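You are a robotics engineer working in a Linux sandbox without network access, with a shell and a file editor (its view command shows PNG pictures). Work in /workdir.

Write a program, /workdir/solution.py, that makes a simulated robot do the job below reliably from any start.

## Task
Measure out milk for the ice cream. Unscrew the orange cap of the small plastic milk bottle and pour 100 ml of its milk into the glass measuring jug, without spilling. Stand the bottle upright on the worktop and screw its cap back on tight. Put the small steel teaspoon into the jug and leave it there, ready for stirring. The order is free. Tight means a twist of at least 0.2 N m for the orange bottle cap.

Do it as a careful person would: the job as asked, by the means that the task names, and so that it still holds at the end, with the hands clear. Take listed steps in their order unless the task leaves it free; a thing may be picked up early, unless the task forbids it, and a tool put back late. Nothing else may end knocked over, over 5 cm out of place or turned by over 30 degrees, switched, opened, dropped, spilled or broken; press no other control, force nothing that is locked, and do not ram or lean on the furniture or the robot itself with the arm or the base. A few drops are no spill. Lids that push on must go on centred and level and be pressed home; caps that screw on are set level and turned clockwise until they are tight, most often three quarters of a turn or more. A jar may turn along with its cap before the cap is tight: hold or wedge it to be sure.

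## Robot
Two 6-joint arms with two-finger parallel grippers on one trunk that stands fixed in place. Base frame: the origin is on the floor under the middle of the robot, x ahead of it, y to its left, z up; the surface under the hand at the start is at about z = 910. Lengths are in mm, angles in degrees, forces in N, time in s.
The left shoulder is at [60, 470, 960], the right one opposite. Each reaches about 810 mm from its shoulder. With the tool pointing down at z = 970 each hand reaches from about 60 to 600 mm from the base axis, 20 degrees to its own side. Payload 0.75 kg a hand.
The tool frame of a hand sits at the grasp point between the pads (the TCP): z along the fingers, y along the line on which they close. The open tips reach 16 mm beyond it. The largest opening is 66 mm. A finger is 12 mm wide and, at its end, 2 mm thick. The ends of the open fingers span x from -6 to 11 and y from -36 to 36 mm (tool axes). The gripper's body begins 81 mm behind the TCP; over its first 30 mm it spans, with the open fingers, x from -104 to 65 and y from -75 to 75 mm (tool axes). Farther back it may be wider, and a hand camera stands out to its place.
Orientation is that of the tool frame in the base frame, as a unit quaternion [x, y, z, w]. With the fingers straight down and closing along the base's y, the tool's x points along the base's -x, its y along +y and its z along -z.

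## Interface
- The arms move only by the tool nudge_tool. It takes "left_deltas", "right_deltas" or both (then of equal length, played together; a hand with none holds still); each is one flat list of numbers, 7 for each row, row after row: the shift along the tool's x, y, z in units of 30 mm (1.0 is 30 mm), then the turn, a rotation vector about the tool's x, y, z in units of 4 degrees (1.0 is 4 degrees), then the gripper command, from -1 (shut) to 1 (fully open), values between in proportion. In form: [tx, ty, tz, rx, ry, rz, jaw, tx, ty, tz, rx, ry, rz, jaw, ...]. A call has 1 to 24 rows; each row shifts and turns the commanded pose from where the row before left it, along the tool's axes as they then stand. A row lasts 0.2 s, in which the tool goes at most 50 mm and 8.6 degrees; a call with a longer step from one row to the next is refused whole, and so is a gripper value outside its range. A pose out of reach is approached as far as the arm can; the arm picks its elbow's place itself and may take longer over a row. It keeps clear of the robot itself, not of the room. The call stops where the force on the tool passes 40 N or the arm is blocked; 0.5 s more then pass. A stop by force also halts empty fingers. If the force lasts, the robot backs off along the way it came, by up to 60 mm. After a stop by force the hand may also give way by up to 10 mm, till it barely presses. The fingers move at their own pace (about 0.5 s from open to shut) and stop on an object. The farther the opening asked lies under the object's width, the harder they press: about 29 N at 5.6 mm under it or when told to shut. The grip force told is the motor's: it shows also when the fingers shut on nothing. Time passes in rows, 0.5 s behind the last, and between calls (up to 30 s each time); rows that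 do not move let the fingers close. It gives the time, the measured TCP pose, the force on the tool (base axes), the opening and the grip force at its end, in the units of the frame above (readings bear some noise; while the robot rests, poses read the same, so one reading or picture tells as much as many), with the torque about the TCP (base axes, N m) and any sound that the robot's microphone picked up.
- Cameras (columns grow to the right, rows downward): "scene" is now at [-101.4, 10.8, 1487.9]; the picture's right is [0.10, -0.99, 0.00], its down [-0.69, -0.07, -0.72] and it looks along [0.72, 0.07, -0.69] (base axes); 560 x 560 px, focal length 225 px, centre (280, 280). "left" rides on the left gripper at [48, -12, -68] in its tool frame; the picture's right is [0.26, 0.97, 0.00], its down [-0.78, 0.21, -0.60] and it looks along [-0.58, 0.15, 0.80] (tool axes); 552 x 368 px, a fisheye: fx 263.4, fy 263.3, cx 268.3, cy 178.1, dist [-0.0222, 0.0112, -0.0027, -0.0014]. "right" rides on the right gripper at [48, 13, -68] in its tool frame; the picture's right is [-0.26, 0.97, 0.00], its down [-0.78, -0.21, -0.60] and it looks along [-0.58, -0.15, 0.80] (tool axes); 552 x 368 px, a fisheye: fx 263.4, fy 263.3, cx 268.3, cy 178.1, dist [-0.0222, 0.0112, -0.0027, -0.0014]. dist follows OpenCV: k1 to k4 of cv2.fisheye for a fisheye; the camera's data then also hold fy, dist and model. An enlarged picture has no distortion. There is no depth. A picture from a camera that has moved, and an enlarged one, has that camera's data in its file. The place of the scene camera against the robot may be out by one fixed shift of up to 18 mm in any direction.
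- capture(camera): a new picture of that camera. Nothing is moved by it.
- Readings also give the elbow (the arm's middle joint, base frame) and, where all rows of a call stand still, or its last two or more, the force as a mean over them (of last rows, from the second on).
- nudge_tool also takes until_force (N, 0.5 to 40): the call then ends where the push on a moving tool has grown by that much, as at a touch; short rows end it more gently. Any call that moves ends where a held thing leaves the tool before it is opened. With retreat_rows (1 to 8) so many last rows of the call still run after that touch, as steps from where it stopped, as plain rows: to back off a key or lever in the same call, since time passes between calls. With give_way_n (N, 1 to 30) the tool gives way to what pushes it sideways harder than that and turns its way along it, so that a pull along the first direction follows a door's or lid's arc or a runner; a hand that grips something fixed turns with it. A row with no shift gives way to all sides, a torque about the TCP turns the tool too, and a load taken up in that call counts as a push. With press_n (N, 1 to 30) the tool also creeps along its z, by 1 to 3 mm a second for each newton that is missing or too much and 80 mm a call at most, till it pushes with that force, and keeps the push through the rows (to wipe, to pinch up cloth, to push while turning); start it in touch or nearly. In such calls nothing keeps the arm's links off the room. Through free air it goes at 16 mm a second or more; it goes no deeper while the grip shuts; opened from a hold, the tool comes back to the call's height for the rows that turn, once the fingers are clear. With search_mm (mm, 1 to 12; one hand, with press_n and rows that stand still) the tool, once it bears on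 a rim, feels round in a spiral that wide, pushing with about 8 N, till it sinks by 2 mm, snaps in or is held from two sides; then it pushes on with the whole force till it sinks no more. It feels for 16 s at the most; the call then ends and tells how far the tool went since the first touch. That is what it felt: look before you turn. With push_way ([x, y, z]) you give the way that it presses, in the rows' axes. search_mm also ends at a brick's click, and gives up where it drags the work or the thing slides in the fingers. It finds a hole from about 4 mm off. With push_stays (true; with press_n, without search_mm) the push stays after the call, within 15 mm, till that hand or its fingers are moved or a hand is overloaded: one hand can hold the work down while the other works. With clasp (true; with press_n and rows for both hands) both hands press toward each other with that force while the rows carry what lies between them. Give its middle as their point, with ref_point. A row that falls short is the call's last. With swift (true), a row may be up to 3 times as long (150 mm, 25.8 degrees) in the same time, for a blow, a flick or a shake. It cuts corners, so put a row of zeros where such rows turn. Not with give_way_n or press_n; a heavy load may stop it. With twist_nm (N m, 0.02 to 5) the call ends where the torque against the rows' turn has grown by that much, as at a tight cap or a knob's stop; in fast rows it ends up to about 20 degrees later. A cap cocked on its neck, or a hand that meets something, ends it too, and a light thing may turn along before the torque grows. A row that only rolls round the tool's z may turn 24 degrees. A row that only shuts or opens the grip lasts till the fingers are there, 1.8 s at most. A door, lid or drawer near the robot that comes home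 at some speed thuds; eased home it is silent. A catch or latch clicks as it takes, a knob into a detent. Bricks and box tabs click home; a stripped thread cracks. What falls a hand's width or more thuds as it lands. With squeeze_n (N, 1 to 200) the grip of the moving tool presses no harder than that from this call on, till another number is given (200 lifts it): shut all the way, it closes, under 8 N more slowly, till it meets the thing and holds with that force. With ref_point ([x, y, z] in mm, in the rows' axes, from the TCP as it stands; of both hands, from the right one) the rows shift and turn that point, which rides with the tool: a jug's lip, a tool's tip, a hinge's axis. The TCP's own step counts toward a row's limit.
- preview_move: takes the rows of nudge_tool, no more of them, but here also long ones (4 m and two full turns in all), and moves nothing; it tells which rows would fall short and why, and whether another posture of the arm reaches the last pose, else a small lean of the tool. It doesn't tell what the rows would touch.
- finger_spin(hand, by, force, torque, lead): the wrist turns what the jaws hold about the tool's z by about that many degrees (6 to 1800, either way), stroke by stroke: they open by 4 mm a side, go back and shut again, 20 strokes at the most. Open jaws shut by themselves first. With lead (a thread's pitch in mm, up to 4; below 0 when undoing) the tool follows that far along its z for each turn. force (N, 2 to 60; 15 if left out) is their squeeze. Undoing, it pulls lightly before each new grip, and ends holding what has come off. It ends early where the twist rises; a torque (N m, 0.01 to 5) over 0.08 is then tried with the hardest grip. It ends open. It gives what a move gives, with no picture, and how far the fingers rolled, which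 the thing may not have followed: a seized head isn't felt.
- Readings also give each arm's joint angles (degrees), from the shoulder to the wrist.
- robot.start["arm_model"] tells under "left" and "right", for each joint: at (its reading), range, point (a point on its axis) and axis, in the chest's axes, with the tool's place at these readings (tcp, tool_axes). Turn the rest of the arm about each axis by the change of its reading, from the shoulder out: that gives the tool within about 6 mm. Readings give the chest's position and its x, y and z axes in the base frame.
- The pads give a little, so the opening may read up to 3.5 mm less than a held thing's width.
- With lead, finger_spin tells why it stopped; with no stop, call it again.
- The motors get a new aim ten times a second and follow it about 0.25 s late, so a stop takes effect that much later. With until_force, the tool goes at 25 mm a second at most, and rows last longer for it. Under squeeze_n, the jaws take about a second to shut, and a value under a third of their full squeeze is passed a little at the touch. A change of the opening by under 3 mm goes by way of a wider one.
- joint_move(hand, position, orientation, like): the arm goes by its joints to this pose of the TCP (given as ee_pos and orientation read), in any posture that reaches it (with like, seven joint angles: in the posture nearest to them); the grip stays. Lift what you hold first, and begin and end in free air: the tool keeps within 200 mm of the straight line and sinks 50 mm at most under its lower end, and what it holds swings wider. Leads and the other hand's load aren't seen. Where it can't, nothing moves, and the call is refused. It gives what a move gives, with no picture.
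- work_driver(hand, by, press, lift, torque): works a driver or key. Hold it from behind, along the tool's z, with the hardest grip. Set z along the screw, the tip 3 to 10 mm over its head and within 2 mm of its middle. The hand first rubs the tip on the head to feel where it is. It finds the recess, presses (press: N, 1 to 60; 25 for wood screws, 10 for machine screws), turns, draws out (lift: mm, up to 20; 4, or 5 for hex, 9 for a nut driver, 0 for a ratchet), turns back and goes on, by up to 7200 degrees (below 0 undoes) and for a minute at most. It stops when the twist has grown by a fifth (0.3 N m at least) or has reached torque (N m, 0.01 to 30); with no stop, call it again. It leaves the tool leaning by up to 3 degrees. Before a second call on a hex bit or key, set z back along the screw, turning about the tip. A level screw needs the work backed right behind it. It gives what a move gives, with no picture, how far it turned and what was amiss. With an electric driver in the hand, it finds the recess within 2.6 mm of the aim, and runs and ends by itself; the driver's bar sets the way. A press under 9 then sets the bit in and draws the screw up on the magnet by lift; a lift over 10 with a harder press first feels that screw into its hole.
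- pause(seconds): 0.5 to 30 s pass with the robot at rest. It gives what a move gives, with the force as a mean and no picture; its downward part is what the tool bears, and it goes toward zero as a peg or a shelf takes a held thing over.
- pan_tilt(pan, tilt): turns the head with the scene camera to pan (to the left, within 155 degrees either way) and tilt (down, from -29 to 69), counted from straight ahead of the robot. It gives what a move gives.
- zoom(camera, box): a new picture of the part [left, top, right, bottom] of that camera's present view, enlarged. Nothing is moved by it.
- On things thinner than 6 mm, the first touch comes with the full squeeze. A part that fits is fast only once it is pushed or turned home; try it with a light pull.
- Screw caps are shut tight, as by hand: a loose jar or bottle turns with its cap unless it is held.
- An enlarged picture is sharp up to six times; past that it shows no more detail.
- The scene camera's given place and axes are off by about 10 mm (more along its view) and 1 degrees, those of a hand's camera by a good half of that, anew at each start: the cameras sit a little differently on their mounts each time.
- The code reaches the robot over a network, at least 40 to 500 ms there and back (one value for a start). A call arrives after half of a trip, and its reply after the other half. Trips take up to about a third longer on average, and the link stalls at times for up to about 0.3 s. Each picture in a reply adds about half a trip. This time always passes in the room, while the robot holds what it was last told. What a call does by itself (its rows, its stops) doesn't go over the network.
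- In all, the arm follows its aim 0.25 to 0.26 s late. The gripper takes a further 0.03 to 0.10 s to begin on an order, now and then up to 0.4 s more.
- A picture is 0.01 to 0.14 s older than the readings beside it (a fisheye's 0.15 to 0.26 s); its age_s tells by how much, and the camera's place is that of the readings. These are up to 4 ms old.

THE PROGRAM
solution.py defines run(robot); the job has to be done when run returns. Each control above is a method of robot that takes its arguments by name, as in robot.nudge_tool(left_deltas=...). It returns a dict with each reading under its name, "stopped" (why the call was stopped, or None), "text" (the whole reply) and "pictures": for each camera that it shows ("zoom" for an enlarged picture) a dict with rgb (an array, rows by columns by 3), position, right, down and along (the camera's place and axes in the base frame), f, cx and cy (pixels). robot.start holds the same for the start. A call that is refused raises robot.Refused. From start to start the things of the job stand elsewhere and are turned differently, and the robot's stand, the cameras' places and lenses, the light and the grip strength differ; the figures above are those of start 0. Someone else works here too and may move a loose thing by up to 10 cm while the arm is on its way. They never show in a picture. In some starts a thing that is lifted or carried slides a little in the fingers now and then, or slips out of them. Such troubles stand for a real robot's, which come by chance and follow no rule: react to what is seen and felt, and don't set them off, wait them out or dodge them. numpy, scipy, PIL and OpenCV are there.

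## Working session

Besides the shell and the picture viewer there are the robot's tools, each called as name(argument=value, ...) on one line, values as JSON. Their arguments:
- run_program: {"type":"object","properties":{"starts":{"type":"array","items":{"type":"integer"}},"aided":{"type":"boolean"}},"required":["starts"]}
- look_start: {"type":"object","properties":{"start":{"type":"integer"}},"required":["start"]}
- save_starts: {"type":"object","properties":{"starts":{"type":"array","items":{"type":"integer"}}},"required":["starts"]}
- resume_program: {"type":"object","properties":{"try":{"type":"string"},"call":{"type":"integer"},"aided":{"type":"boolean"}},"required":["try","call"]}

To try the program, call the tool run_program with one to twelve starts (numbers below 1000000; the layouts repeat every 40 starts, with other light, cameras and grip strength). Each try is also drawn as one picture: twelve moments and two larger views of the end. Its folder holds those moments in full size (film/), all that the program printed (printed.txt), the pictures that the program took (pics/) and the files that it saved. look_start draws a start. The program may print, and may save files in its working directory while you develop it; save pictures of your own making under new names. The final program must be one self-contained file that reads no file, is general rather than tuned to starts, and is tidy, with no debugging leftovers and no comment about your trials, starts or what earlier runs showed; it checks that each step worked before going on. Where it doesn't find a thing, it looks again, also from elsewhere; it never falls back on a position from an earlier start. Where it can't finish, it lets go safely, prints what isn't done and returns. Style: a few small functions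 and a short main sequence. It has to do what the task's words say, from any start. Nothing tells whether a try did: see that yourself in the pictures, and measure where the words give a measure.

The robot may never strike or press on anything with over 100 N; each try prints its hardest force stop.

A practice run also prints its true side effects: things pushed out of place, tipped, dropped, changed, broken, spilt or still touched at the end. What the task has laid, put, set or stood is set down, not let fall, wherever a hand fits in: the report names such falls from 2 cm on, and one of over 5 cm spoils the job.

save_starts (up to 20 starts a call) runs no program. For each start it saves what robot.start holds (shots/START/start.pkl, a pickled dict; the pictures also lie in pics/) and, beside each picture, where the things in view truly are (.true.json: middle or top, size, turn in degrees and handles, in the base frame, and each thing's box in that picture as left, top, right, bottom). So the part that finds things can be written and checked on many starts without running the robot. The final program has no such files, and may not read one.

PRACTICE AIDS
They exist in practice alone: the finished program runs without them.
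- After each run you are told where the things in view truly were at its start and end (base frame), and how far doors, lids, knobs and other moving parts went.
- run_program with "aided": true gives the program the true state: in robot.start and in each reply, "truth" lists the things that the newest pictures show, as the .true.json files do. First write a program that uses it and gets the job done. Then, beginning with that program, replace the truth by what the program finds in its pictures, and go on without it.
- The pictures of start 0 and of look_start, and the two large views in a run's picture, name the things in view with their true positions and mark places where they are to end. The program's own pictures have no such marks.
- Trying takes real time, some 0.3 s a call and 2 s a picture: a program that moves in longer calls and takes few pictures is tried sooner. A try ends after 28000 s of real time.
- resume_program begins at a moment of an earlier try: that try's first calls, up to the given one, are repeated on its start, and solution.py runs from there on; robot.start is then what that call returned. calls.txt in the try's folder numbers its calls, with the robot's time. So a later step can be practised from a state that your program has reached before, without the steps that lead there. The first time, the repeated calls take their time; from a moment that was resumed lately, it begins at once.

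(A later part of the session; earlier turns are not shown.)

```bash
cd /workdir; cat src/d_hand.py src/e_scene.py
```

```text
# ---------------------------------------------------------------- arms

UPPER_ARM, FOREARM, WRIST, BEND = 305.9, 300, 200, 11.31
LOWEST, HIGHEST = np.array([-170, -95, 40, -170, 12, -173]), np.array([170, 66, 170, 170, 124, 173])
FORWARD, EMPTY = turn(Y * 90), 0.6
HAND_BALLS = np.array([[0, 35, -30, 18], [0, -35, -30, 18], [0, 55, -95, 26], [0, -55, -95, 26], [0, 0, -115, 35],
                       [-82, 0, -100, 28], [-45, 0, -115, 22], [48, 0, -85, 25], [0, 0, -160, 35]])


def pointing(azimuth, pitch):
    """Tool axes that point that way and dip by `pitch`, with the hand's camera below."""
    return turn(Z * azimuth) @ turn(Y * pitch) @ FORWARD


def swung(pose, shift):
    """A tool's pose with the fingertips shifted a little to the side by the wrist, which has the least friction."""
    return Pose(pose.p + shift, turn(np.degrees(np.cross(pose.R[:, 2], shift)) / WRIST) @ pose.R)


def raised(pose, height):
    return pose + Z * max(WORKTOP + height - pose.p[2], 0)


class Arm:
    """The kinematics of one arm. Side is 1 for the right one and -1 for the left."""

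    def __init__(self, side):
        self.side, self.shoulder = side, np.array([60, -470 * side, 960])

    def elbow(self, q):
        return self.shoulder + turn(Z * self.side * q[0]) @ turn(Y * (q[1] + BEND)) @ Z * UPPER_ARM

    def tool(self, q):
        forearm = turn(Z * self.side * q[0]) @ turn(Y * (q[1] + q[2] - 90))
        axes = forearm @ turn(X * self.side * q[3]) @ turn(Y * q[4]) @ turn(X * self.side * q[5]) @ FORWARD
        return Pose(self.elbow(q) + forearm[:, 0] * FOREARM + axes[:, 2] * WRIST, axes)

    def stretch(self, pose):
        """How far out from the shoulder the wrist is."""
        return gap(pose @ (-Z * WRIST), self.shoulder)

    def joints(self, pose):
        wrist = pose @ (-Z * WRIST) - self.shoulder
        reach = np.linalg.norm(wrist)
        upper, lower = (np.degrees(np.arccos(np.clip((a * a + reach ** 2 - b * b) / (2 * a * reach), -1, 1)))
                        for a, b in ((UPPER_ARM, FOREARM), (FOREARM, UPPER_ARM)))
        rise = np.degrees(np.arcsin(wrist[2] / reach))
        lean, dip = 90 - rise - upper - BEND, lower - rise
        m = (turn(Z * heading(wrist)) @ turn(Y * dip)).T @ pose.R @ FORWARD.T
        roll, bend, spin = np.degrees([np.arctan2(m[1, 0], -m[2, 0]), np.arccos(np.clip(m[0, 0], -1, 1)),
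                                       np.arctan2(m[0, 1], m[0, 2])])
        return np.array([self.side * heading(wrist), lean, dip + 90 - lean, self.side * roll, bend, self.side * spin])

    def room(self, pose, tubes=()):
        """The least margin of a pose: in mm to the worktop and to upright tubes, and 2 for each degree of a joint."""
        q = self.joints(pose)
        balls = np.r_[pose @ HAND_BALLS[:, :3], np.linspace(pose @ (-Z * WRIST), self.elbow(q), 7)]
        radii = np.r_[HAND_BALLS[:, 3], [40] * 7]
        margins = [2 * (q - LOWEST), 2 * (HIGHEST - q), balls[:, 2] - radii - WORKTOP]
        for foot, radius, wall, height in tubes:
            outside = np.maximum([np.abs(gap(balls, foot) - radius) - wall, balls[:, 2] - WORKTOP - height], 0)
            margins.append(np.hypot(*outside) - radii)
        return min(margin.min() for margin in margins)


class Hand(Arm):
    """An arm with its gripper and camera. It learns two errors of its soft joints as it goes:

    `lag`, by how much each joint stays behind its command (a bias, and a part that depends on the way it turns),
    and `slack`, by how much each joint truly differs from its reading. `seat` is a held thing's pose in the tool frame,
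    and `rest` the tool's pose in which a lifted thing can be set down.
    """

    def __init__(self, robot, name):
        super().__init__(1 if name == "right" else -1)
        self.robot, self.name, self.jaw, self.laden = robot, name, 1, False
        self.lag = np.array([[0.05, 0.15], [-0.9, 1.1], [-0.1, 0.45], [0, 0.25], [0, 0.25], [0.05, 0.2]])
        self.lag_doubt = np.array([np.diag(sigma) ** 2 for sigma in [(0.1, 0.05), (0.4, 0.4)] + [(0.2, 0.07)] * 4])
        self.slack, self.landmark = np.zeros(6), np.zeros(2)
        self.slack_doubt = np.diag([1.5, 1.5, 1.5, 2.5, 2.5, 2.5, 500, 500]) ** 2
        self.read(robot.start)
        self.settle()
        self.last_look, self.sighting, self.seat, self.rest = self.q, None, None, None
        self.mount = self.find_mount(robot.start["pictures"][name])

    def find_mount(self, picture):
        """The camera's pose in the tool frame, corrected by the look of the open fingers."""
        given = self.pose.inv @ View(picture).camera
        view = View(picture, given)
        fingers, share = best_fit(fit(view, finger_shape, Pose(shift), [6] * 3 + [0.4] * 3, (40, 40, 20, 10, 5, 3))
                                  for shift in product((-10, 0, 10), repeat=3))
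        return fingers.inv @ given if share > 0.5 else given

    @property
    def pose(self):
        return self.tool(self.q + self.slack)

    @property
    def goal(self):
        return self.tool(self.aim + self.slack)

    def angles(self, pose, near=0):
        """The joint readings for a pose, within half a turn of `near`. It is drawn in as far as the arm needs."""
        while (self.joints(pose) - self.slack)[2] < LOWEST[2] - 3:
            pose = pose + 2 * unit((self.shoulder - pose @ (-Z * WRIST)) * [1, 1, 0.2])
        q = self.joints(pose) - self.slack
        return np.clip(q - 360 * np.round((q - near) / 360), LOWEST - 3, HIGHEST + 0.5)

    def read(self, reply):
        axes = Rotation.from_quat(reply[self.name + "_orientation"]).as_matrix()
        self.q = self.joints(Pose(reply[self.name + "_ee_pos"], axes))
        self.width = reply[self.name + "_width"]

    def settle(self):
        """Take the present readings as what was commanded, as they are after a stop."""
        self.aim, self.command, self.lead = self.q, self.tool(self.q), np.zeros(6)

    def load_changed(self):
        self.lag_doubt[:, 0, 0] += np.array([0.2, 0.4, 0.5, 0.5, 0.7, 0.3]) ** 2

    def strain(self, q):
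        """A factor on each joint's lag. That of the shoulder grows with the weight it bears."""
        return np.array([1, max(self.stretch(self.tool(q)) - 110 + 200 * self.laden, 130) / 340, 1, 1, 1, 1])

    def ahead(self, q):
        """The pose to command so that the joints come to q."""
        return self.tool(np.clip(q + self.lead * self.strain(q), LOWEST - 5, HIGHEST + 1.5))

    def send(self, poses, **options):
        """Command these poses, in rows rounded as the robot takes them. Tells if it stopped or fell short."""
        rows = []
        for pose in poses:
            for command in between(self.command, pose, steps(self.command, pose, 45, 8)):
                step = self.command.inv @ command
                shift, angles = step.p.round(1), rotvec(step.R).round(2)
                self.command = self.command.moved(shift, angles)
                rows.append([*(shift / 30), *(angles / 4), self.jaw])
        for first in range(0, len(rows), 24):
            deltas = np.ravel(rows[first:first + 24]).astype(float).tolist()
            reply = self.robot.nudge_tool(**{self.name + "_deltas": deltas}, **options)
            self.read(reply)
            stopped = reply["stopped"] or "out of reach" in reply["text"]
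            if stopped:
                self.settle()
                self.load_changed()
                break
        if self.seat and self.width < EMPTY:
            self.seat, self.laden = None, False
            raise Dropped(f"the {self.name} hand lost its hold")
        return stopped

    def follow(self, path, free=True, **options):
        """Go through joint angles, leading each joint by its lag. In free air, learn from what is left over."""
        start, way, poses = self.q, np.zeros(6), []
        last = self.q if path[0] is self.aim else self.aim
        for q in path:
            turning = np.abs(q - last) > 0.12
            way, last = np.where(turning, np.sign(q - last), way), np.where(turning, q, last)
            self.lead = np.where(turning, self.lag[:, 0] + way * self.lag[:, 1], self.lead)
            poses.append(self.ahead(q))
        stopped = self.send(poses, **options)
        if stopped:
            return stopped
        self.aim, far = path[-1], np.linalg.norm(self.q - start) / 60
        driven = np.maximum(way * (self.q - start), way * (self.aim - self.q)) > 0.08
        for j in np.flatnonzero(driven & free):
            doubt = self.lag_doubt[j] + np.diag([0.04 + 0.3 * far, 0.02 + (0.2 if j == 1 else 0.04) * far]) ** 2
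            h = np.array([1, way[j]]) * self.strain(self.q)[j]
            gain = doubt @ h / (h @ doubt @ h + (0.15 if j < 3 else 0.3) ** 2)
            self.lag[j] += gain * np.clip(self.aim[j] - self.q[j], -2, 2)
            self.lag_doubt[j] = doubt - np.outer(gain, h @ doubt)
        return None

    def move(self, pose, step=22, angle=5, tries=1, **options):
        """Go in a straight line, by so many mm and degrees a row. Further tries take out what is left."""
        path = [self.angles(each, self.aim) for each in between(self.goal, pose, steps(self.goal, pose, step, angle))]
        stopped = self.follow(path, **options)
        for _ in range(tries - 1):
            if not stopped and np.linalg.norm(self.pose.p - pose.p) > 0.8:
                stopped = self.follow([self.aim], **options)
        return stopped

    def travel(self, pose, height=250):
        """Rise to that height over the worktop, go over to a pose by the joints, and come down on it."""
        if self.goal.p[2] < WORKTOP + height - 20:
            self.go(raised(self.goal, height))
        path = [self.aim]
        for q in np.linspace(self.aim, self.angles(raised(pose, height)), 150):
            if steps(self.tool(path[-1]), self.tool(q), 26, 6) > 1:
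                path.append(q)
        if self.follow(path[1:] + [q]):
            raise Failed(f"the {self.name} hand was stopped on its way")
        if pose.p[2] < WORKTOP + height:
            self.go(pose)

    def go(self, pose, **options):
        """Like `move`, where nothing may be in the way."""
        if self.move(pose, **options):
            raise Failed(f"the {self.name} hand was stopped on its way")

    def touch_down(self, pose, above, below):
        """Sink past a pose until something bears the hand, and stay there, barely pressing. Tells if it touched."""
        self.move(pose + Z * above, step=10)
        offset = np.clip(self.pose.p[2] - self.goal.p[2], -3, 3)
        for height in np.arange(above - 5, -below - 8, -5):
            before = self.pose.p[2]
            stopped = self.move(pose + Z * height, free=False)
            if stopped or self.pose.p[2] > max(self.goal.p[2] + offset + 5.5, before - 1.5):
                self.aim, self.laden, self.rest = self.q, False, None
                self.send([self.ahead(self.q)])
                self.load_changed()
                return True
        return False

    def grip(self, jaw):
        self.jaw, self.seat, self.laden, self.rest = jaw, None, False, None
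        self.send([self.command] * 3)
        return self.width

    def release(self):
        """Open the fingers and draw them straight back."""
        self.grip(1)
        self.aim = self.q
        self.move(self.goal.moved(-Z * 36), step=4)
        self.move(self.goal.moved(-Z * (20 if self.goal.R[2, 2] < -0.7 else 120)))

    def look(self):
        """A picture from the hand, taken after the camera's delay has passed."""
        time.sleep(0.3)
        return View(self.robot.capture(camera=self.name)["pictures"][self.name], self.pose @ self.mount)

    def locate(self, thing, near, fresh=False):
        """Where an upright thing is, as this hand sees it, or None. `fresh` if it last looked at another."""
        quality, pose = find(self.look(), thing, near, 170)
        if quality < thing.enough:
            return None
        seen = self.pose.inv @ pose
        self.learn(seen, fresh)
        pose = self.pose @ seen
        return standing(pose @ thing.middle, heading(pose.R[:, 0]))

    def learn(self, seen, fresh):
        """Kalman update of the slack from a thing, seen in the tool frame, that stands upright on the worktop."""
        def error(state):
            thing = self.tool(self.q + state[:6]) @ seen
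            return np.r_[thing @ (Z * 120) - [*state[6:], WORKTOP + 120], np.degrees(axes @ thing.R[:, 2])]

        place = (self.pose @ seen).p
        along = unit((place - (self.pose @ self.mount).p) * [1, 1, 0])
        axes = np.array([along, np.cross(Z, along)])
        doubt = self.slack_doubt
        doubt[:6, :6] += np.eye(6) * (0.02 + (np.linalg.norm(self.q - self.last_look) / 150) ** 2)
        if fresh or np.linalg.norm(place[:2] - self.landmark) > 25:
            doubt[6:], doubt[:, 6:], self.landmark = 0, 0, place[:2]
            doubt[6:, 6:] = np.eye(2) * 500 ** 2
        state = np.r_[self.slack, self.landmark]
        slope = np.array([error(state + d) - error(state) for d in np.eye(8) / 100]).T * 100
        gain = doubt @ slope.T @ np.linalg.inv(slope @ doubt @ slope.T + np.diag([2, 2, 2, 2, 0.4]) ** 2)
        state -= gain @ error(state)
        self.slack, self.landmark, self.last_look = state[:6], state[6:], self.q
        self.slack_doubt = doubt - gain @ slope @ doubt

    def own(self, pose):
        """A pose that the head gave, shifted to where this hand finds it."""
        if self.sighting is None:
            return pose
        q, seen, by_head = self.sighting
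        return pose + (self.tool(q + self.slack) @ seen - by_head) * [1, 1, 0]

    def park(self):
        self.jaw = -1 if self.seat else 1
        self.travel(Pose([300, -470 * self.side, WORKTOP + 250], pointing(0, 90)))


# ---------------------------------------------------------------- the scene

def best_of(options, rooms, wanted=10):
    """Of (cost, option) pairs the cheapest with the wanted room, else the one with most: its room and itself."""
    best = -np.inf, None
    for _, option in sorted(options, key=lambda pair: pair[0]):
        room = min(rooms(option))
        if room > best[0] + 1:
            best = room, option
        if room >= wanted:
            break
    return best


class Scene:
    """The head, the hands, where the things were last seen, how far the bottle was tipped, and the ml poured."""

    def __init__(self, robot):
        self.robot, self.places, self.tilt, self.volume = robot, {}, 61, 0
        self.hands = [Hand(robot, "left"), Hand(robot, "right")]
        self.clear()
        self.head = Head(robot)

    def clear(self):
        """Open and park the hands that hold nothing."""
        for hand in self.hands:
            if abs(hand.pose.p[1]) < 440 and not hand.seat:
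                hand.park()

    def let_go(self):
        """Set down what the hands still hold, the bottle last, and park them."""
        for hand in sorted(self.hands, key=lambda hand: hand.width):
            if hand.seat and hand.rest:
                for pose in (hand.goal, hand.rest):
                    hand.move(raised(pose, 210), step=14, angle=4)
                hand.touch_down(hand.rest, 40, 30)
            if hand.jaw < 1:
                hand.release()
        self.clear()

    def look_for(self, thing, again=True):
        """Where a thing stands now. If it does not show, look again with the empty hands out of the way."""
        pose = self.head.locate(thing, self.places.get(thing))
        if not pose and again:
            self.clear()
            pose = self.head.locate(thing)
            if not pose:
                raise Failed(f"the {thing.name} was not found")
        if pose:
            self.places[thing] = self.head.grounded(pose)
        return self.places[thing]

    def tubes(self, hand, bottle=True):
        """What a hand keeps clear of, each as (foot, radius, half the wall's thickness, height)."""
        parts = (0, 72, 4, JUG_TOP), (76, 0, 12, JUG_TOP), (-95, 0, 12, 106), (-114, 0, 12, 106)
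        tubes = [(hand.own(self.places[JUG]) @ (X * x), *size) for x, *size in parts]
        return tubes + [(hand.own(self.places[BOTTLE]).p, 0, 32, BOTTLE_TOP)] * bottle

    def compare(self, hand, thing):
        """A thing as a hand sees it, or None. The head looks too, so that the hand can use what the head sees."""
        seen = hand.locate(thing, hand.own(self.places[thing]), fresh=True)
        if seen and not hand.sighting:
            by_head = self.look_for(thing, again=False)
            if gap(seen.p, by_head.p) < 70:
                hand.sighting = hand.q, hand.pose.inv @ seen.p, by_head.p
        return seen

    def sight(self, hand):
        """Take a hand to where it sees the jug, unless it has been compared with the head before."""
        for swing in (0, 25, -25):
            if not hand.sighting:
                jug = self.places[JUG].p
                azimuth = heading(jug - hand.shoulder) + swing
                hand.travel(Pose(jug + turn(Z * azimuth) @ [-190, 0, 250], pointing(azimuth, 60)))
                self.compare(hand, JUG)
        if not hand.sighting:
            raise Failed(f"the {hand.name} hand did not see the jug")


def retry(step, *arguments, after=Failed):
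    """Do a step, and begin it anew up to three times where it fails."""
    for _ in range(3):
        try:
            return step(*arguments)
        except after as reason:
            print(f"Trying again, as {reason}.")
    return step(*arguments)
```

```bash
cd /workdir; cat src/g_bottle.py src/h_cap.py src/i_pour.py src/z_run.py
```

```text
# ---------------------------------------------------------------- holding the bottle

GRIP_HEIGHT, GRIP_PITCH, CARRY_HEIGHT, LIFTING_REACH, ROLL = 68, 12, 140, 495, 160
SIDE_GRIP = Pose(Z * GRIP_HEIGHT, pointing(0, GRIP_PITCH))


def side_grasp(hand, place, tubes, backs=(0, 80, 170)):
    """The tool's pose round the bottle's label. It points a little forward of the arm, so that the wrist stays bent."""
    ahead = heading(place - hand.shoulder)
    options = [(abs(swing - 22), standing(place, ahead - hand.side * swing) @ SIDE_GRIP) for swing in range(16, 77, 6)]
    return best_of(options, lambda grasp: (hand.room(grasp.moved(-Z * back), tubes) for back in backs))


def top_grasp(hand, place, roll):
    """The tool's pose on the cap, rolled clockwise."""
    return Pose(standing(place) @ (Z * (CAP_MIDDLE + 7)), pointing(heading(place - hand.shoulder) - roll, 90))


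def workplace(scene, pourer, helper):
    """A free place where one hand can hold the bottle from the side while the other turns its cap."""
    tubes = scene.tubes(pourer, bottle=False)

    def rooms(place):
        yield helper.room(top_grasp(helper, place, 0) + Z * 20, tubes)
        yield from (side_grasp(hand, place, tubes)[0] for hand in (pourer, helper))
        yield from (gap(place, foot) - radius - wall - 60 for foot, radius, wall, _ in tubes)

    options = [(abs(x - 355) + abs(y - 130), standing([x, -helper.side * y]).p)
               for x, y in product((355, 380, 405), range(130, 251, 20))]
    place = best_of(options, rooms)[1]
    if SPOON in scene.places and gap(scene.places[SPOON] @ SPOON.middle, place) < 140:
        raise Failed("the teaspoon lies where the bottle has to stand")
    return place


def take_bottle(scene, hand):
    """Close a hand round the standing bottle, looking at it again and again on the way."""
    bottle = hand.own(scene.look_for(BOTTLE))
    for back in (170, 170, 100, 60, 40):
        room, grasp = side_grasp(hand, bottle.p, scene.tubes(hand, bottle=False))
        if room < -5:
            raise Failed(f"the {hand.name} hand has no room to grip the bottle")
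        if gap(hand.goal.p, grasp.moved(-Z * back).p) > 110:
            hand.travel(grasp.moved(-Z * back))
        hand.go(grasp.moved(-Z * back), tries=3 if back < 100 else 1)
        bottle, before = scene.compare(hand, BOTTLE) if back == 170 else hand.locate(BOTTLE, bottle), bottle
        if not bottle or back < 170 and gap(bottle.p, before.p) > 20:
            hand.go(grasp.moved(-Z * 170))
            raise Failed("the bottle was not where it had been")
    grasp = standing(bottle.p, heading(grasp.R[:, 2])) @ SIDE_GRIP
    hand.go(grasp.moved(-Z * 32), tries=3)
    if hand.move(grasp.moved(Z * 2), step=8) or not close_on_bottle(hand):
        hand.release()
        raise Failed("the bottle was not in the fingers")


def close_on_bottle(hand):
    if not 54 < hand.grip(-1) < 63:
        return False
    hand.seat = hand.pose.inv @ standing(hand.pose.p, heading(hand.pose.R[:, 2]))
    return check_seat(hand)


def check_seat(hand):
    """Look how the bottle sits in the fingers. Tells if they still hold it by its label, not by its narrow waist."""
    view = hand.look()
    guess = sweep(view, held_bottle_shape, [(hand.pose @ hand.seat).moved(Z * z) for z in range(-75, 10)], 3)
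    bottle, share = fit(view, held_bottle_shape, guess, (3, 1, 4, 0.5, 3, 0.01), pivot=GRIP_HEIGHT)
    if hand.width <= 54:
        hand.seat = hand.seat.moved(Z * (hand.seat.inv.p[2] - WAIST))
    elif share > 0.4:
        hand.seat = hand.pose.inv @ bottle
    return hand.width > 54 and hand.seat.inv.p[2] < GRIP_HEIGHT + 12


def stand_bottle(hand, place):
    """Lower the held bottle upright onto a place below it."""
    pose = standing(place, heading(hand.goal.R[:, 2])) @ hand.seat.inv
    if hand.pose.p[2] > pose.p[2] + 30:
        hand.move(pose + Z * 30, step=14)
    if not hand.touch_down(pose, 12, 40):
        raise Failed("the bottle did not meet the worktop")


def regrip(hand):
    """Let the bottle settle on the worktop, and take it anew by its label, coming down so as not to pull it up."""
    grasp = standing((hand.pose @ hand.seat).p, heading(hand.pose.R[:, 2])) @ SIDE_GRIP
    hand.grip(1)
    if np.linalg.norm(grasp.p - hand.pose.p) > 6:
        hand.move(grasp + Z * 6, step=5, tries=2)
        hand.move(grasp, step=3)
    if not close_on_bottle(hand):
        raise Failed("the bottle was not in the fingers")


def lift_bottle(hand):
    """Lift the held bottle higher than the jug. Where the arm is too far out to bear it, draw it in first."""
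    hand.aim = hand.q
    for _ in range(3):
        excess = hand.stretch(hand.pose) - LIFTING_REACH
        if excess > 0:
            inward = -unit(hand.pose.R[:, 2] * [1, 1, 0])
            hand.move(hand.pose + inward * (excess + 15) + Z * 6, step=5, free=False)
    hand.rest, hand.laden = hand.pose, True
    for height, step in ((25, 6), (CARRY_HEIGHT, 14)):
        stopped = hand.move(hand.rest + Z * height, step=step)
        if not check_seat(hand) or stopped:
            stand_bottle(hand, (hand.rest @ hand.seat).p)
            regrip(hand)
            raise Failed("the bottle slid in the fingers")


def bring_bottle(hand, grasp):
    """Carry the lifted bottle to where the hand would have it in that grasp, and stand it there."""
    bottle = grasp @ SIDE_GRIP.inv
    hand.go(bottle @ hand.seat.inv + Z * CARRY_HEIGHT, step=18, angle=4)
    check_seat(hand)
    stand_bottle(hand, bottle.p)


def fetch_bottle(scene, pourer, helper):
    """Stand the bottle at the workplace, unless it is there."""
    scene.let_go()
    scene.look_for(JUG)
    bottle = scene.look_for(BOTTLE)
    place = workplace(scene, pourer, helper)
    if gap(bottle.p, place) > 25:
        grasps = {hand: side_grasp(hand, hand.own(bottle).p, scene.tubes(hand, bottle=False)) for hand in scene.hands}
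        hand = max(grasps, key=lambda hand: 10 * min(grasps[hand][0], 8) - hand.stretch(grasps[hand][1]))
        take_bottle(scene, hand)
        retry(lift_bottle, hand)
        retry(bring_bottle, hand, side_grasp(hand, hand.own(standing(place)).p, scene.tubes(hand, bottle=False))[1])
        hand.release()
        scene.places[BOTTLE] = standing(place)


# ---------------------------------------------------------------- the cap
# A cap's pose is that of the bottle on which it would sit tight.

def twist(hand, angles, rise, **options):
    """Roll the held cap clockwise through some angles, rising evenly. Tells if it stopped early."""
    cap = hand.goal @ hand.seat
    poses = [cap.moved(Z * rise * k / len(angles), -Z * angle) @ hand.seat.inv for k, angle in enumerate(angles)]
    return hand.follow([hand.angles(pose) for pose in poses], free=False, **options)


def check_cap(hand, view):
    """Look how the cap sits in the fingers."""
    guess = sweep(view, held_cap_shape, [hand.pose @ (hand.seat + [x, 0, z])
                                         for x, z in product(range(-6, 7), range(-4, 13))], 3)
    cap, share = fit(view, held_cap_shape, guess, (3, 1, 3, 0.01, 0.01, 0.01), (6, 3, 2))
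    if not 34 < hand.width < 44 or share < 0.4:
        raise Failed("the cap was not in the fingers")
    hand.seat = hand.pose.inv @ cap


def study_bottle(scene, hand):
    """Look at the free-standing bottle from two sides, so that the hand learns to point straight down on it."""
    bottle = hand.own(scene.places[BOTTLE])
    for roll in (40 * hand.side, -40 * hand.side):
        first = roll * hand.side > 0
        (hand.travel if first else hand.go)(top_grasp(hand, bottle.p, roll).moved([105, 0, -45]))
        bottle = scene.compare(hand, BOTTLE) if first else hand.locate(BOTTLE, bottle)
        if not bottle:
            raise Failed(f"the {hand.name} hand did not see the bottle")
    return bottle


def grip_cap(hand, bottle):
    """Come down on the cap with the wrist rolled clockwise, looking at it on the way, and grip it by its middle."""
    hand.go(top_grasp(hand, bottle.p, 20) + Z * 45)
    for height in (40, 24, 0, 0, 0):
        grasp = top_grasp(hand, bottle.p, ROLL) + Z * (bottle.p[2] - WORKTOP)
        if height == 0 and np.linalg.norm(hand.pose.p - grasp.p) < 1.2:
            break
        hand.go(grasp + Z * height, step=8, angle=7, tries=1 if height else 2)
        view = hand.look()
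        guess = sweep(view, cap_shape, shifted(bottle, height, 4), 8)
        bottle, share = fit(view, cap_shape, guess, (6, 6, 3, 0.01, 0.01, 0.01), (40, 20, 12, 6, 3, 2))
        if share < 0.5:
            hand.go(grasp + Z * 45)
            raise Failed(f"the {hand.name} hand did not see the cap")
    hand.grip(-1)
    hand.seat = hand.pose.inv @ bottle
    check_cap(hand, hand.look())


def unscrew(hand):
    """Turn the gripped cap off and lift it. Gives the bottle's pose, turned as the cap was when it came off."""
    bottle = hand.pose @ hand.seat
    twist(hand, np.arange(0, -2 * ROLL - 1, -6.4), rise=4)
    hand.move(hand.goal + Z * 28, step=3, free=False)
    if (hand.pose @ hand.seat).p[2] - bottle.p[2] < 16:
        raise Failed("the cap did not come off")
    hand.rest = Pose(standing(bottle.p).p + [0, -150 * hand.side, TIPS], hand.goal.R)
    check_cap(hand, hand.look())
    return bottle.moved(angles=Z * 2 * ROLL)


def find_neck(hand, bottle, shape, within):
    """Look past the held cap at the neck, within some mm of where it is expected. Gives the bottle's pose."""
    view = hand.look()
    check_cap(hand, view)
    guess = sweep(view, shape, shifted(bottle, within, 1.5), 2)
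    view = zoom(hand.robot, hand.name, view, guess @ (Z * NECK), 70)
    bottle, share = fit(view, shape, guess, (3, 3, 3, 0.01, 0.01, 0.01), (12, 6, 3, 3))
    if share < 0.35:
        raise Failed("the bottle's neck was not seen")
    return bottle


def search_neck(hand, bottle):
    """Find the neck with the held cap beside it; where it does not show, from other sides."""
    for shift, within in (([-25, 0, -42], 21), ([-45, 20, -42], 36), ([-45, -20, -42], 36)):
        hand.travel((bottle @ hand.seat.inv).moved(shift))
        with suppress(Failed):
            return find_neck(hand, bottle, neck_shape, within)
    raise Failed("the bottle's neck was not found")


def set_cap_on(hand, bottle, aside):
    """Centre the held cap over the neck, `aside` from where that seems to be, and lower it. Tells if it went on.

    For each correction the cap rises and comes down anew, as the joints repeat best when they keep their way.
    It is aimed a little outwards, as the arm gives towards its shoulder when the cap meets the rim.
    """
    def height():
        return (hand.pose @ hand.seat).p[2] - bottle.p[2]

    target, outward = bottle @ hand.seat.inv, unit((bottle.p - hand.shoulder) * [1, 1, 0])
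    for _ in range(6):
        target.p[2] = (bottle @ hand.seat.inv).p[2]
        hand.go(swung(target, 4 * np.cross(Z, outward)) + Z * 32, step=8, free=False)
        hand.go(target + Z * 19, step=3, free=False)
        bottle = find_neck(hand, bottle, half_neck_shape, 4.5)
        off = (bottle @ (aside + Z * NECK) + 0.7 * outward - hand.pose @ hand.seat @ (Z * NECK)) * [1, 1, 0]
        if np.linalg.norm(off) < 1:
            break
        target = swung(target, 0.7 * off)
    hand.move(hand.goal - Z * (height() - 6), step=3, free=False)
    if height() < 13.5:
        hand.move(hand.goal - Z * 8, step=3, free=False)
    return height() < 9


def screw_on(hand, bottle):
    """Set the held cap on the neck and turn it until it is tight. If it binds or spins, undo it and set it anew."""
    bottle = search_neck(hand, bottle)
    for k in range(12):
        if not set_cap_on(hand, bottle, turn(Z * 137 * k) @ X * 0.35 * np.sqrt(k)):
            continue
        start = hand.q[5]
        stopped = twist(hand, np.arange(0, 2 * ROLL + 1, 4), rise=-3, twist_nm=0.3)
        turned = abs(hand.q[5] - start)
        if stopped and turned > 250:
            hand.send([hand.command.moved(angles=Z * 0.6 * k) for k in range(1, 5)])
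            hand.rest = None
            return
        twist(hand, np.linspace(0, -turned - 12, 50), rise=6)
    raise Failed("the cap did not go on")


def even_out(pourer, helper):
    """A shift for the bottle's place that leaves both arms some reach, as a stretched one sets the cap badly."""
    excess = helper.stretch(helper.pose) - pourer.stretch(pourer.pose) + 75
    return -helper.side * Y * np.clip(excess / 2, 0, 30)


def open_bottle(scene, pourer, helper):
    """Leaves the bottle standing in one hand and its cap in the other. Gives the bottle's pose as that one sees it."""
    fetch_bottle(scene, pourer, helper)
    place = scene.look_for(BOTTLE, again=False).p
    bottle = study_bottle(scene, helper)
    take_bottle(scene, pourer)
    if gap(scene.places[BOTTLE].p, place) > 10:
        raise Failed("the bottle was moved")
    grip_cap(helper, bottle)
    return unscrew(helper)


# ---------------------------------------------------------------- pouring

MILK, JUG_FLOOR, MOUTH, FLOW, ML_PER_DEGREE = 100, 7, 180, 75, 13


def milk_in(view, jug):
    """How many ml the jug holds; 0 if no milk shows.

    Where the milk climbs the glass, a band 3.1 mm high shows above its level. Else its far edge alone has to do.
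    """
    def clarity(channel, least, angles):
        edges = (arc(jug.inv @ view.camera.p, jug_bore(z), z, angles) for z in JUG_FLOOR + depths)
        return ndimage.gaussian_filter1d(
            [contrast(view, jug, [Edge(channel, least, edge, towards_axis(edge))], 1) for edge in edges], 4)

    depths = np.arange(3, 36, 0.1)
    far, near = clarity("bright", 0.02, np.linspace(105, 255, 70)), clarity("white", 0.012, np.linspace(-70, 70, 70))
    climbing = near[:-31] - near[31:] + far[31:]
    if climbing.max() > 1:
        depth = depths[climbing.argmax()]
    else:
        depth = depths[far.argmax()] - 1.4 if far.max() > 0.42 else 0
    return np.pi * jug_bore(JUG_FLOOR + depth / 2) ** 2 * depth / 1000


def gauge(scene, added=0):
    """Read the milk in the jug, or reckon with what was added where it does not show. Tells if the jug stayed put."""
    view, jug = scene.head.study_jug(scene.places[JUG])
    seen = milk_in(view, jug)
    scene.volume = seen if seen > scene.volume - 8 else scene.volume + added
    return gap(scene.head.grounded(jug).p, scene.places[JUG].p) < 12


def tipping(hand, jug, azimuth, tilt):
    """The tool's pose with the held bottle beside the jug and higher than its rim, tipped towards it."""
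    label = standing(jug.p, azimuth).moved([0, -130 * hand.side, JUG_TOP + np.interp(tilt, [0, 60], [90, 62])])
    bottle = label.moved(angles=-X * hand.side * tilt).moved(-Z * GRIP_HEIGHT)
    return Pose(bottle @ (Z * MOUTH), (bottle @ SIDE_GRIP).R).moved(-(hand.seat @ (Z * MOUTH)))


def pouring_azimuth(hand, jug, tubes):
    azimuths = heading(jug.p - hand.shoulder) - hand.side * np.arange(30, 81, 5)
    return best_of([(abs(azimuth - 12), azimuth) for azimuth in azimuths],
                   lambda azimuth: (hand.room(tipping(hand, jug, azimuth, tilt), tubes) for tilt in (0, 50, 90)))[1]


def dose(scene, hand, pose):
    """Tip the bottle a little further each time, and let the milk settle in between, until the jug holds enough.

    Only the wrist rolls, away from the pose for FLOW degrees, as it repeats best.
    """
    def hold(tilt, angle):
        hand.go(pose.moved(angles=Z * hand.side * (FLOW - tilt)), angle=angle)
        scene.robot.pause(seconds=3)

    step = 0
    while scene.tilt < 90:
        hold(scene.tilt - 12, 2)
        if not gauge(scene, ML_PER_DEGREE * step):
            raise Failed("the jug was moved")
        if scene.volume > MILK - 4:
            return
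        if not check_seat(hand):
            raise Failed("the bottle slid in the fingers")
        step = min(0.6 * (MILK - 3 - scene.volume) / ML_PER_DEGREE, 2.5)
        scene.tilt += step
        hold(scene.tilt, 1.2)
    raise Failed("the milk was not seen to reach its mark")


def pour_milk(scene, hand, grasp):
    """Lift the open bottle, pour, and stand it again where the hand has it in that grasp."""
    retry(lift_bottle, hand)
    jug = hand.own(scene.look_for(JUG, again=False))
    tipped = partial(tipping, hand, jug, pouring_azimuth(hand, jug, scene.tubes(hand, bottle=False)))
    try:
        hand.go(tipped(0), step=18, angle=4)
        hand.go(tipped(30), angle=3)
        dose(scene, hand, tipped(FLOW))
    finally:
        if hand.seat:
            for tilt in (30, 0):
                if (hand.goal @ hand.seat).R[2, 2] < np.cos(np.radians(tilt + 10)):
                    hand.move(tipped(tilt), angle=3)
            retry(bring_bottle, hand, grasp)
            regrip(hand)
    gauge(scene)
    if scene.volume < MILK - 7:
        raise Failed(f"the jug holds only {scene.volume:.0f} ml")


# ---------------------------------------------------------------- the job

def measure_out_milk(scene, to_do):
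    jug = scene.look_for(JUG)
    pourer, helper = sorted(scene.hands, key=lambda hand: gap(hand.shoulder, jug.p))
    bottle = retry(open_bottle, scene, pourer, helper, after=MISHAPS)
    shift = even_out(pourer, helper)
    grasp = standing((pourer.pose @ pourer.seat).p + shift, heading(pourer.pose.R[:, 2])) @ SIDE_GRIP
    helper.park()
    try:
        retry(pour_milk, scene, pourer, grasp)
        print(f"The jug holds {scene.volume:.0f} ml.")
        to_do.remove("pour the milk")
    except Failed as reason:
        print(f"Giving up on the milk, as {reason}.")
    retry(screw_on, helper, bottle + shift)
    scene.let_go()
    scene.look_for(BOTTLE)
    to_do.remove("screw the cap back on")


def place_spoon(scene, to_do):
    retry(put_spoon_in_jug, scene, after=MISHAPS)
    to_do.remove("put the teaspoon into the jug")


def run(robot):
    scene, to_do = Scene(robot), ["put the teaspoon into the jug", "pour the milk", "screw the cap back on"]
    for part in (place_spoon, measure_out_milk):
        try:
            part(scene, to_do)
        except (*MISHAPS, robot.Refused) as reason:
            print(f"Giving up, as {reason}.")
            with suppress(*MISHAPS, robot.Refused):
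                retry(scene.let_go, after=MISHAPS)
    print("Not done: " + "; ".join(to_do) + "." if to_do else "All done.")
```

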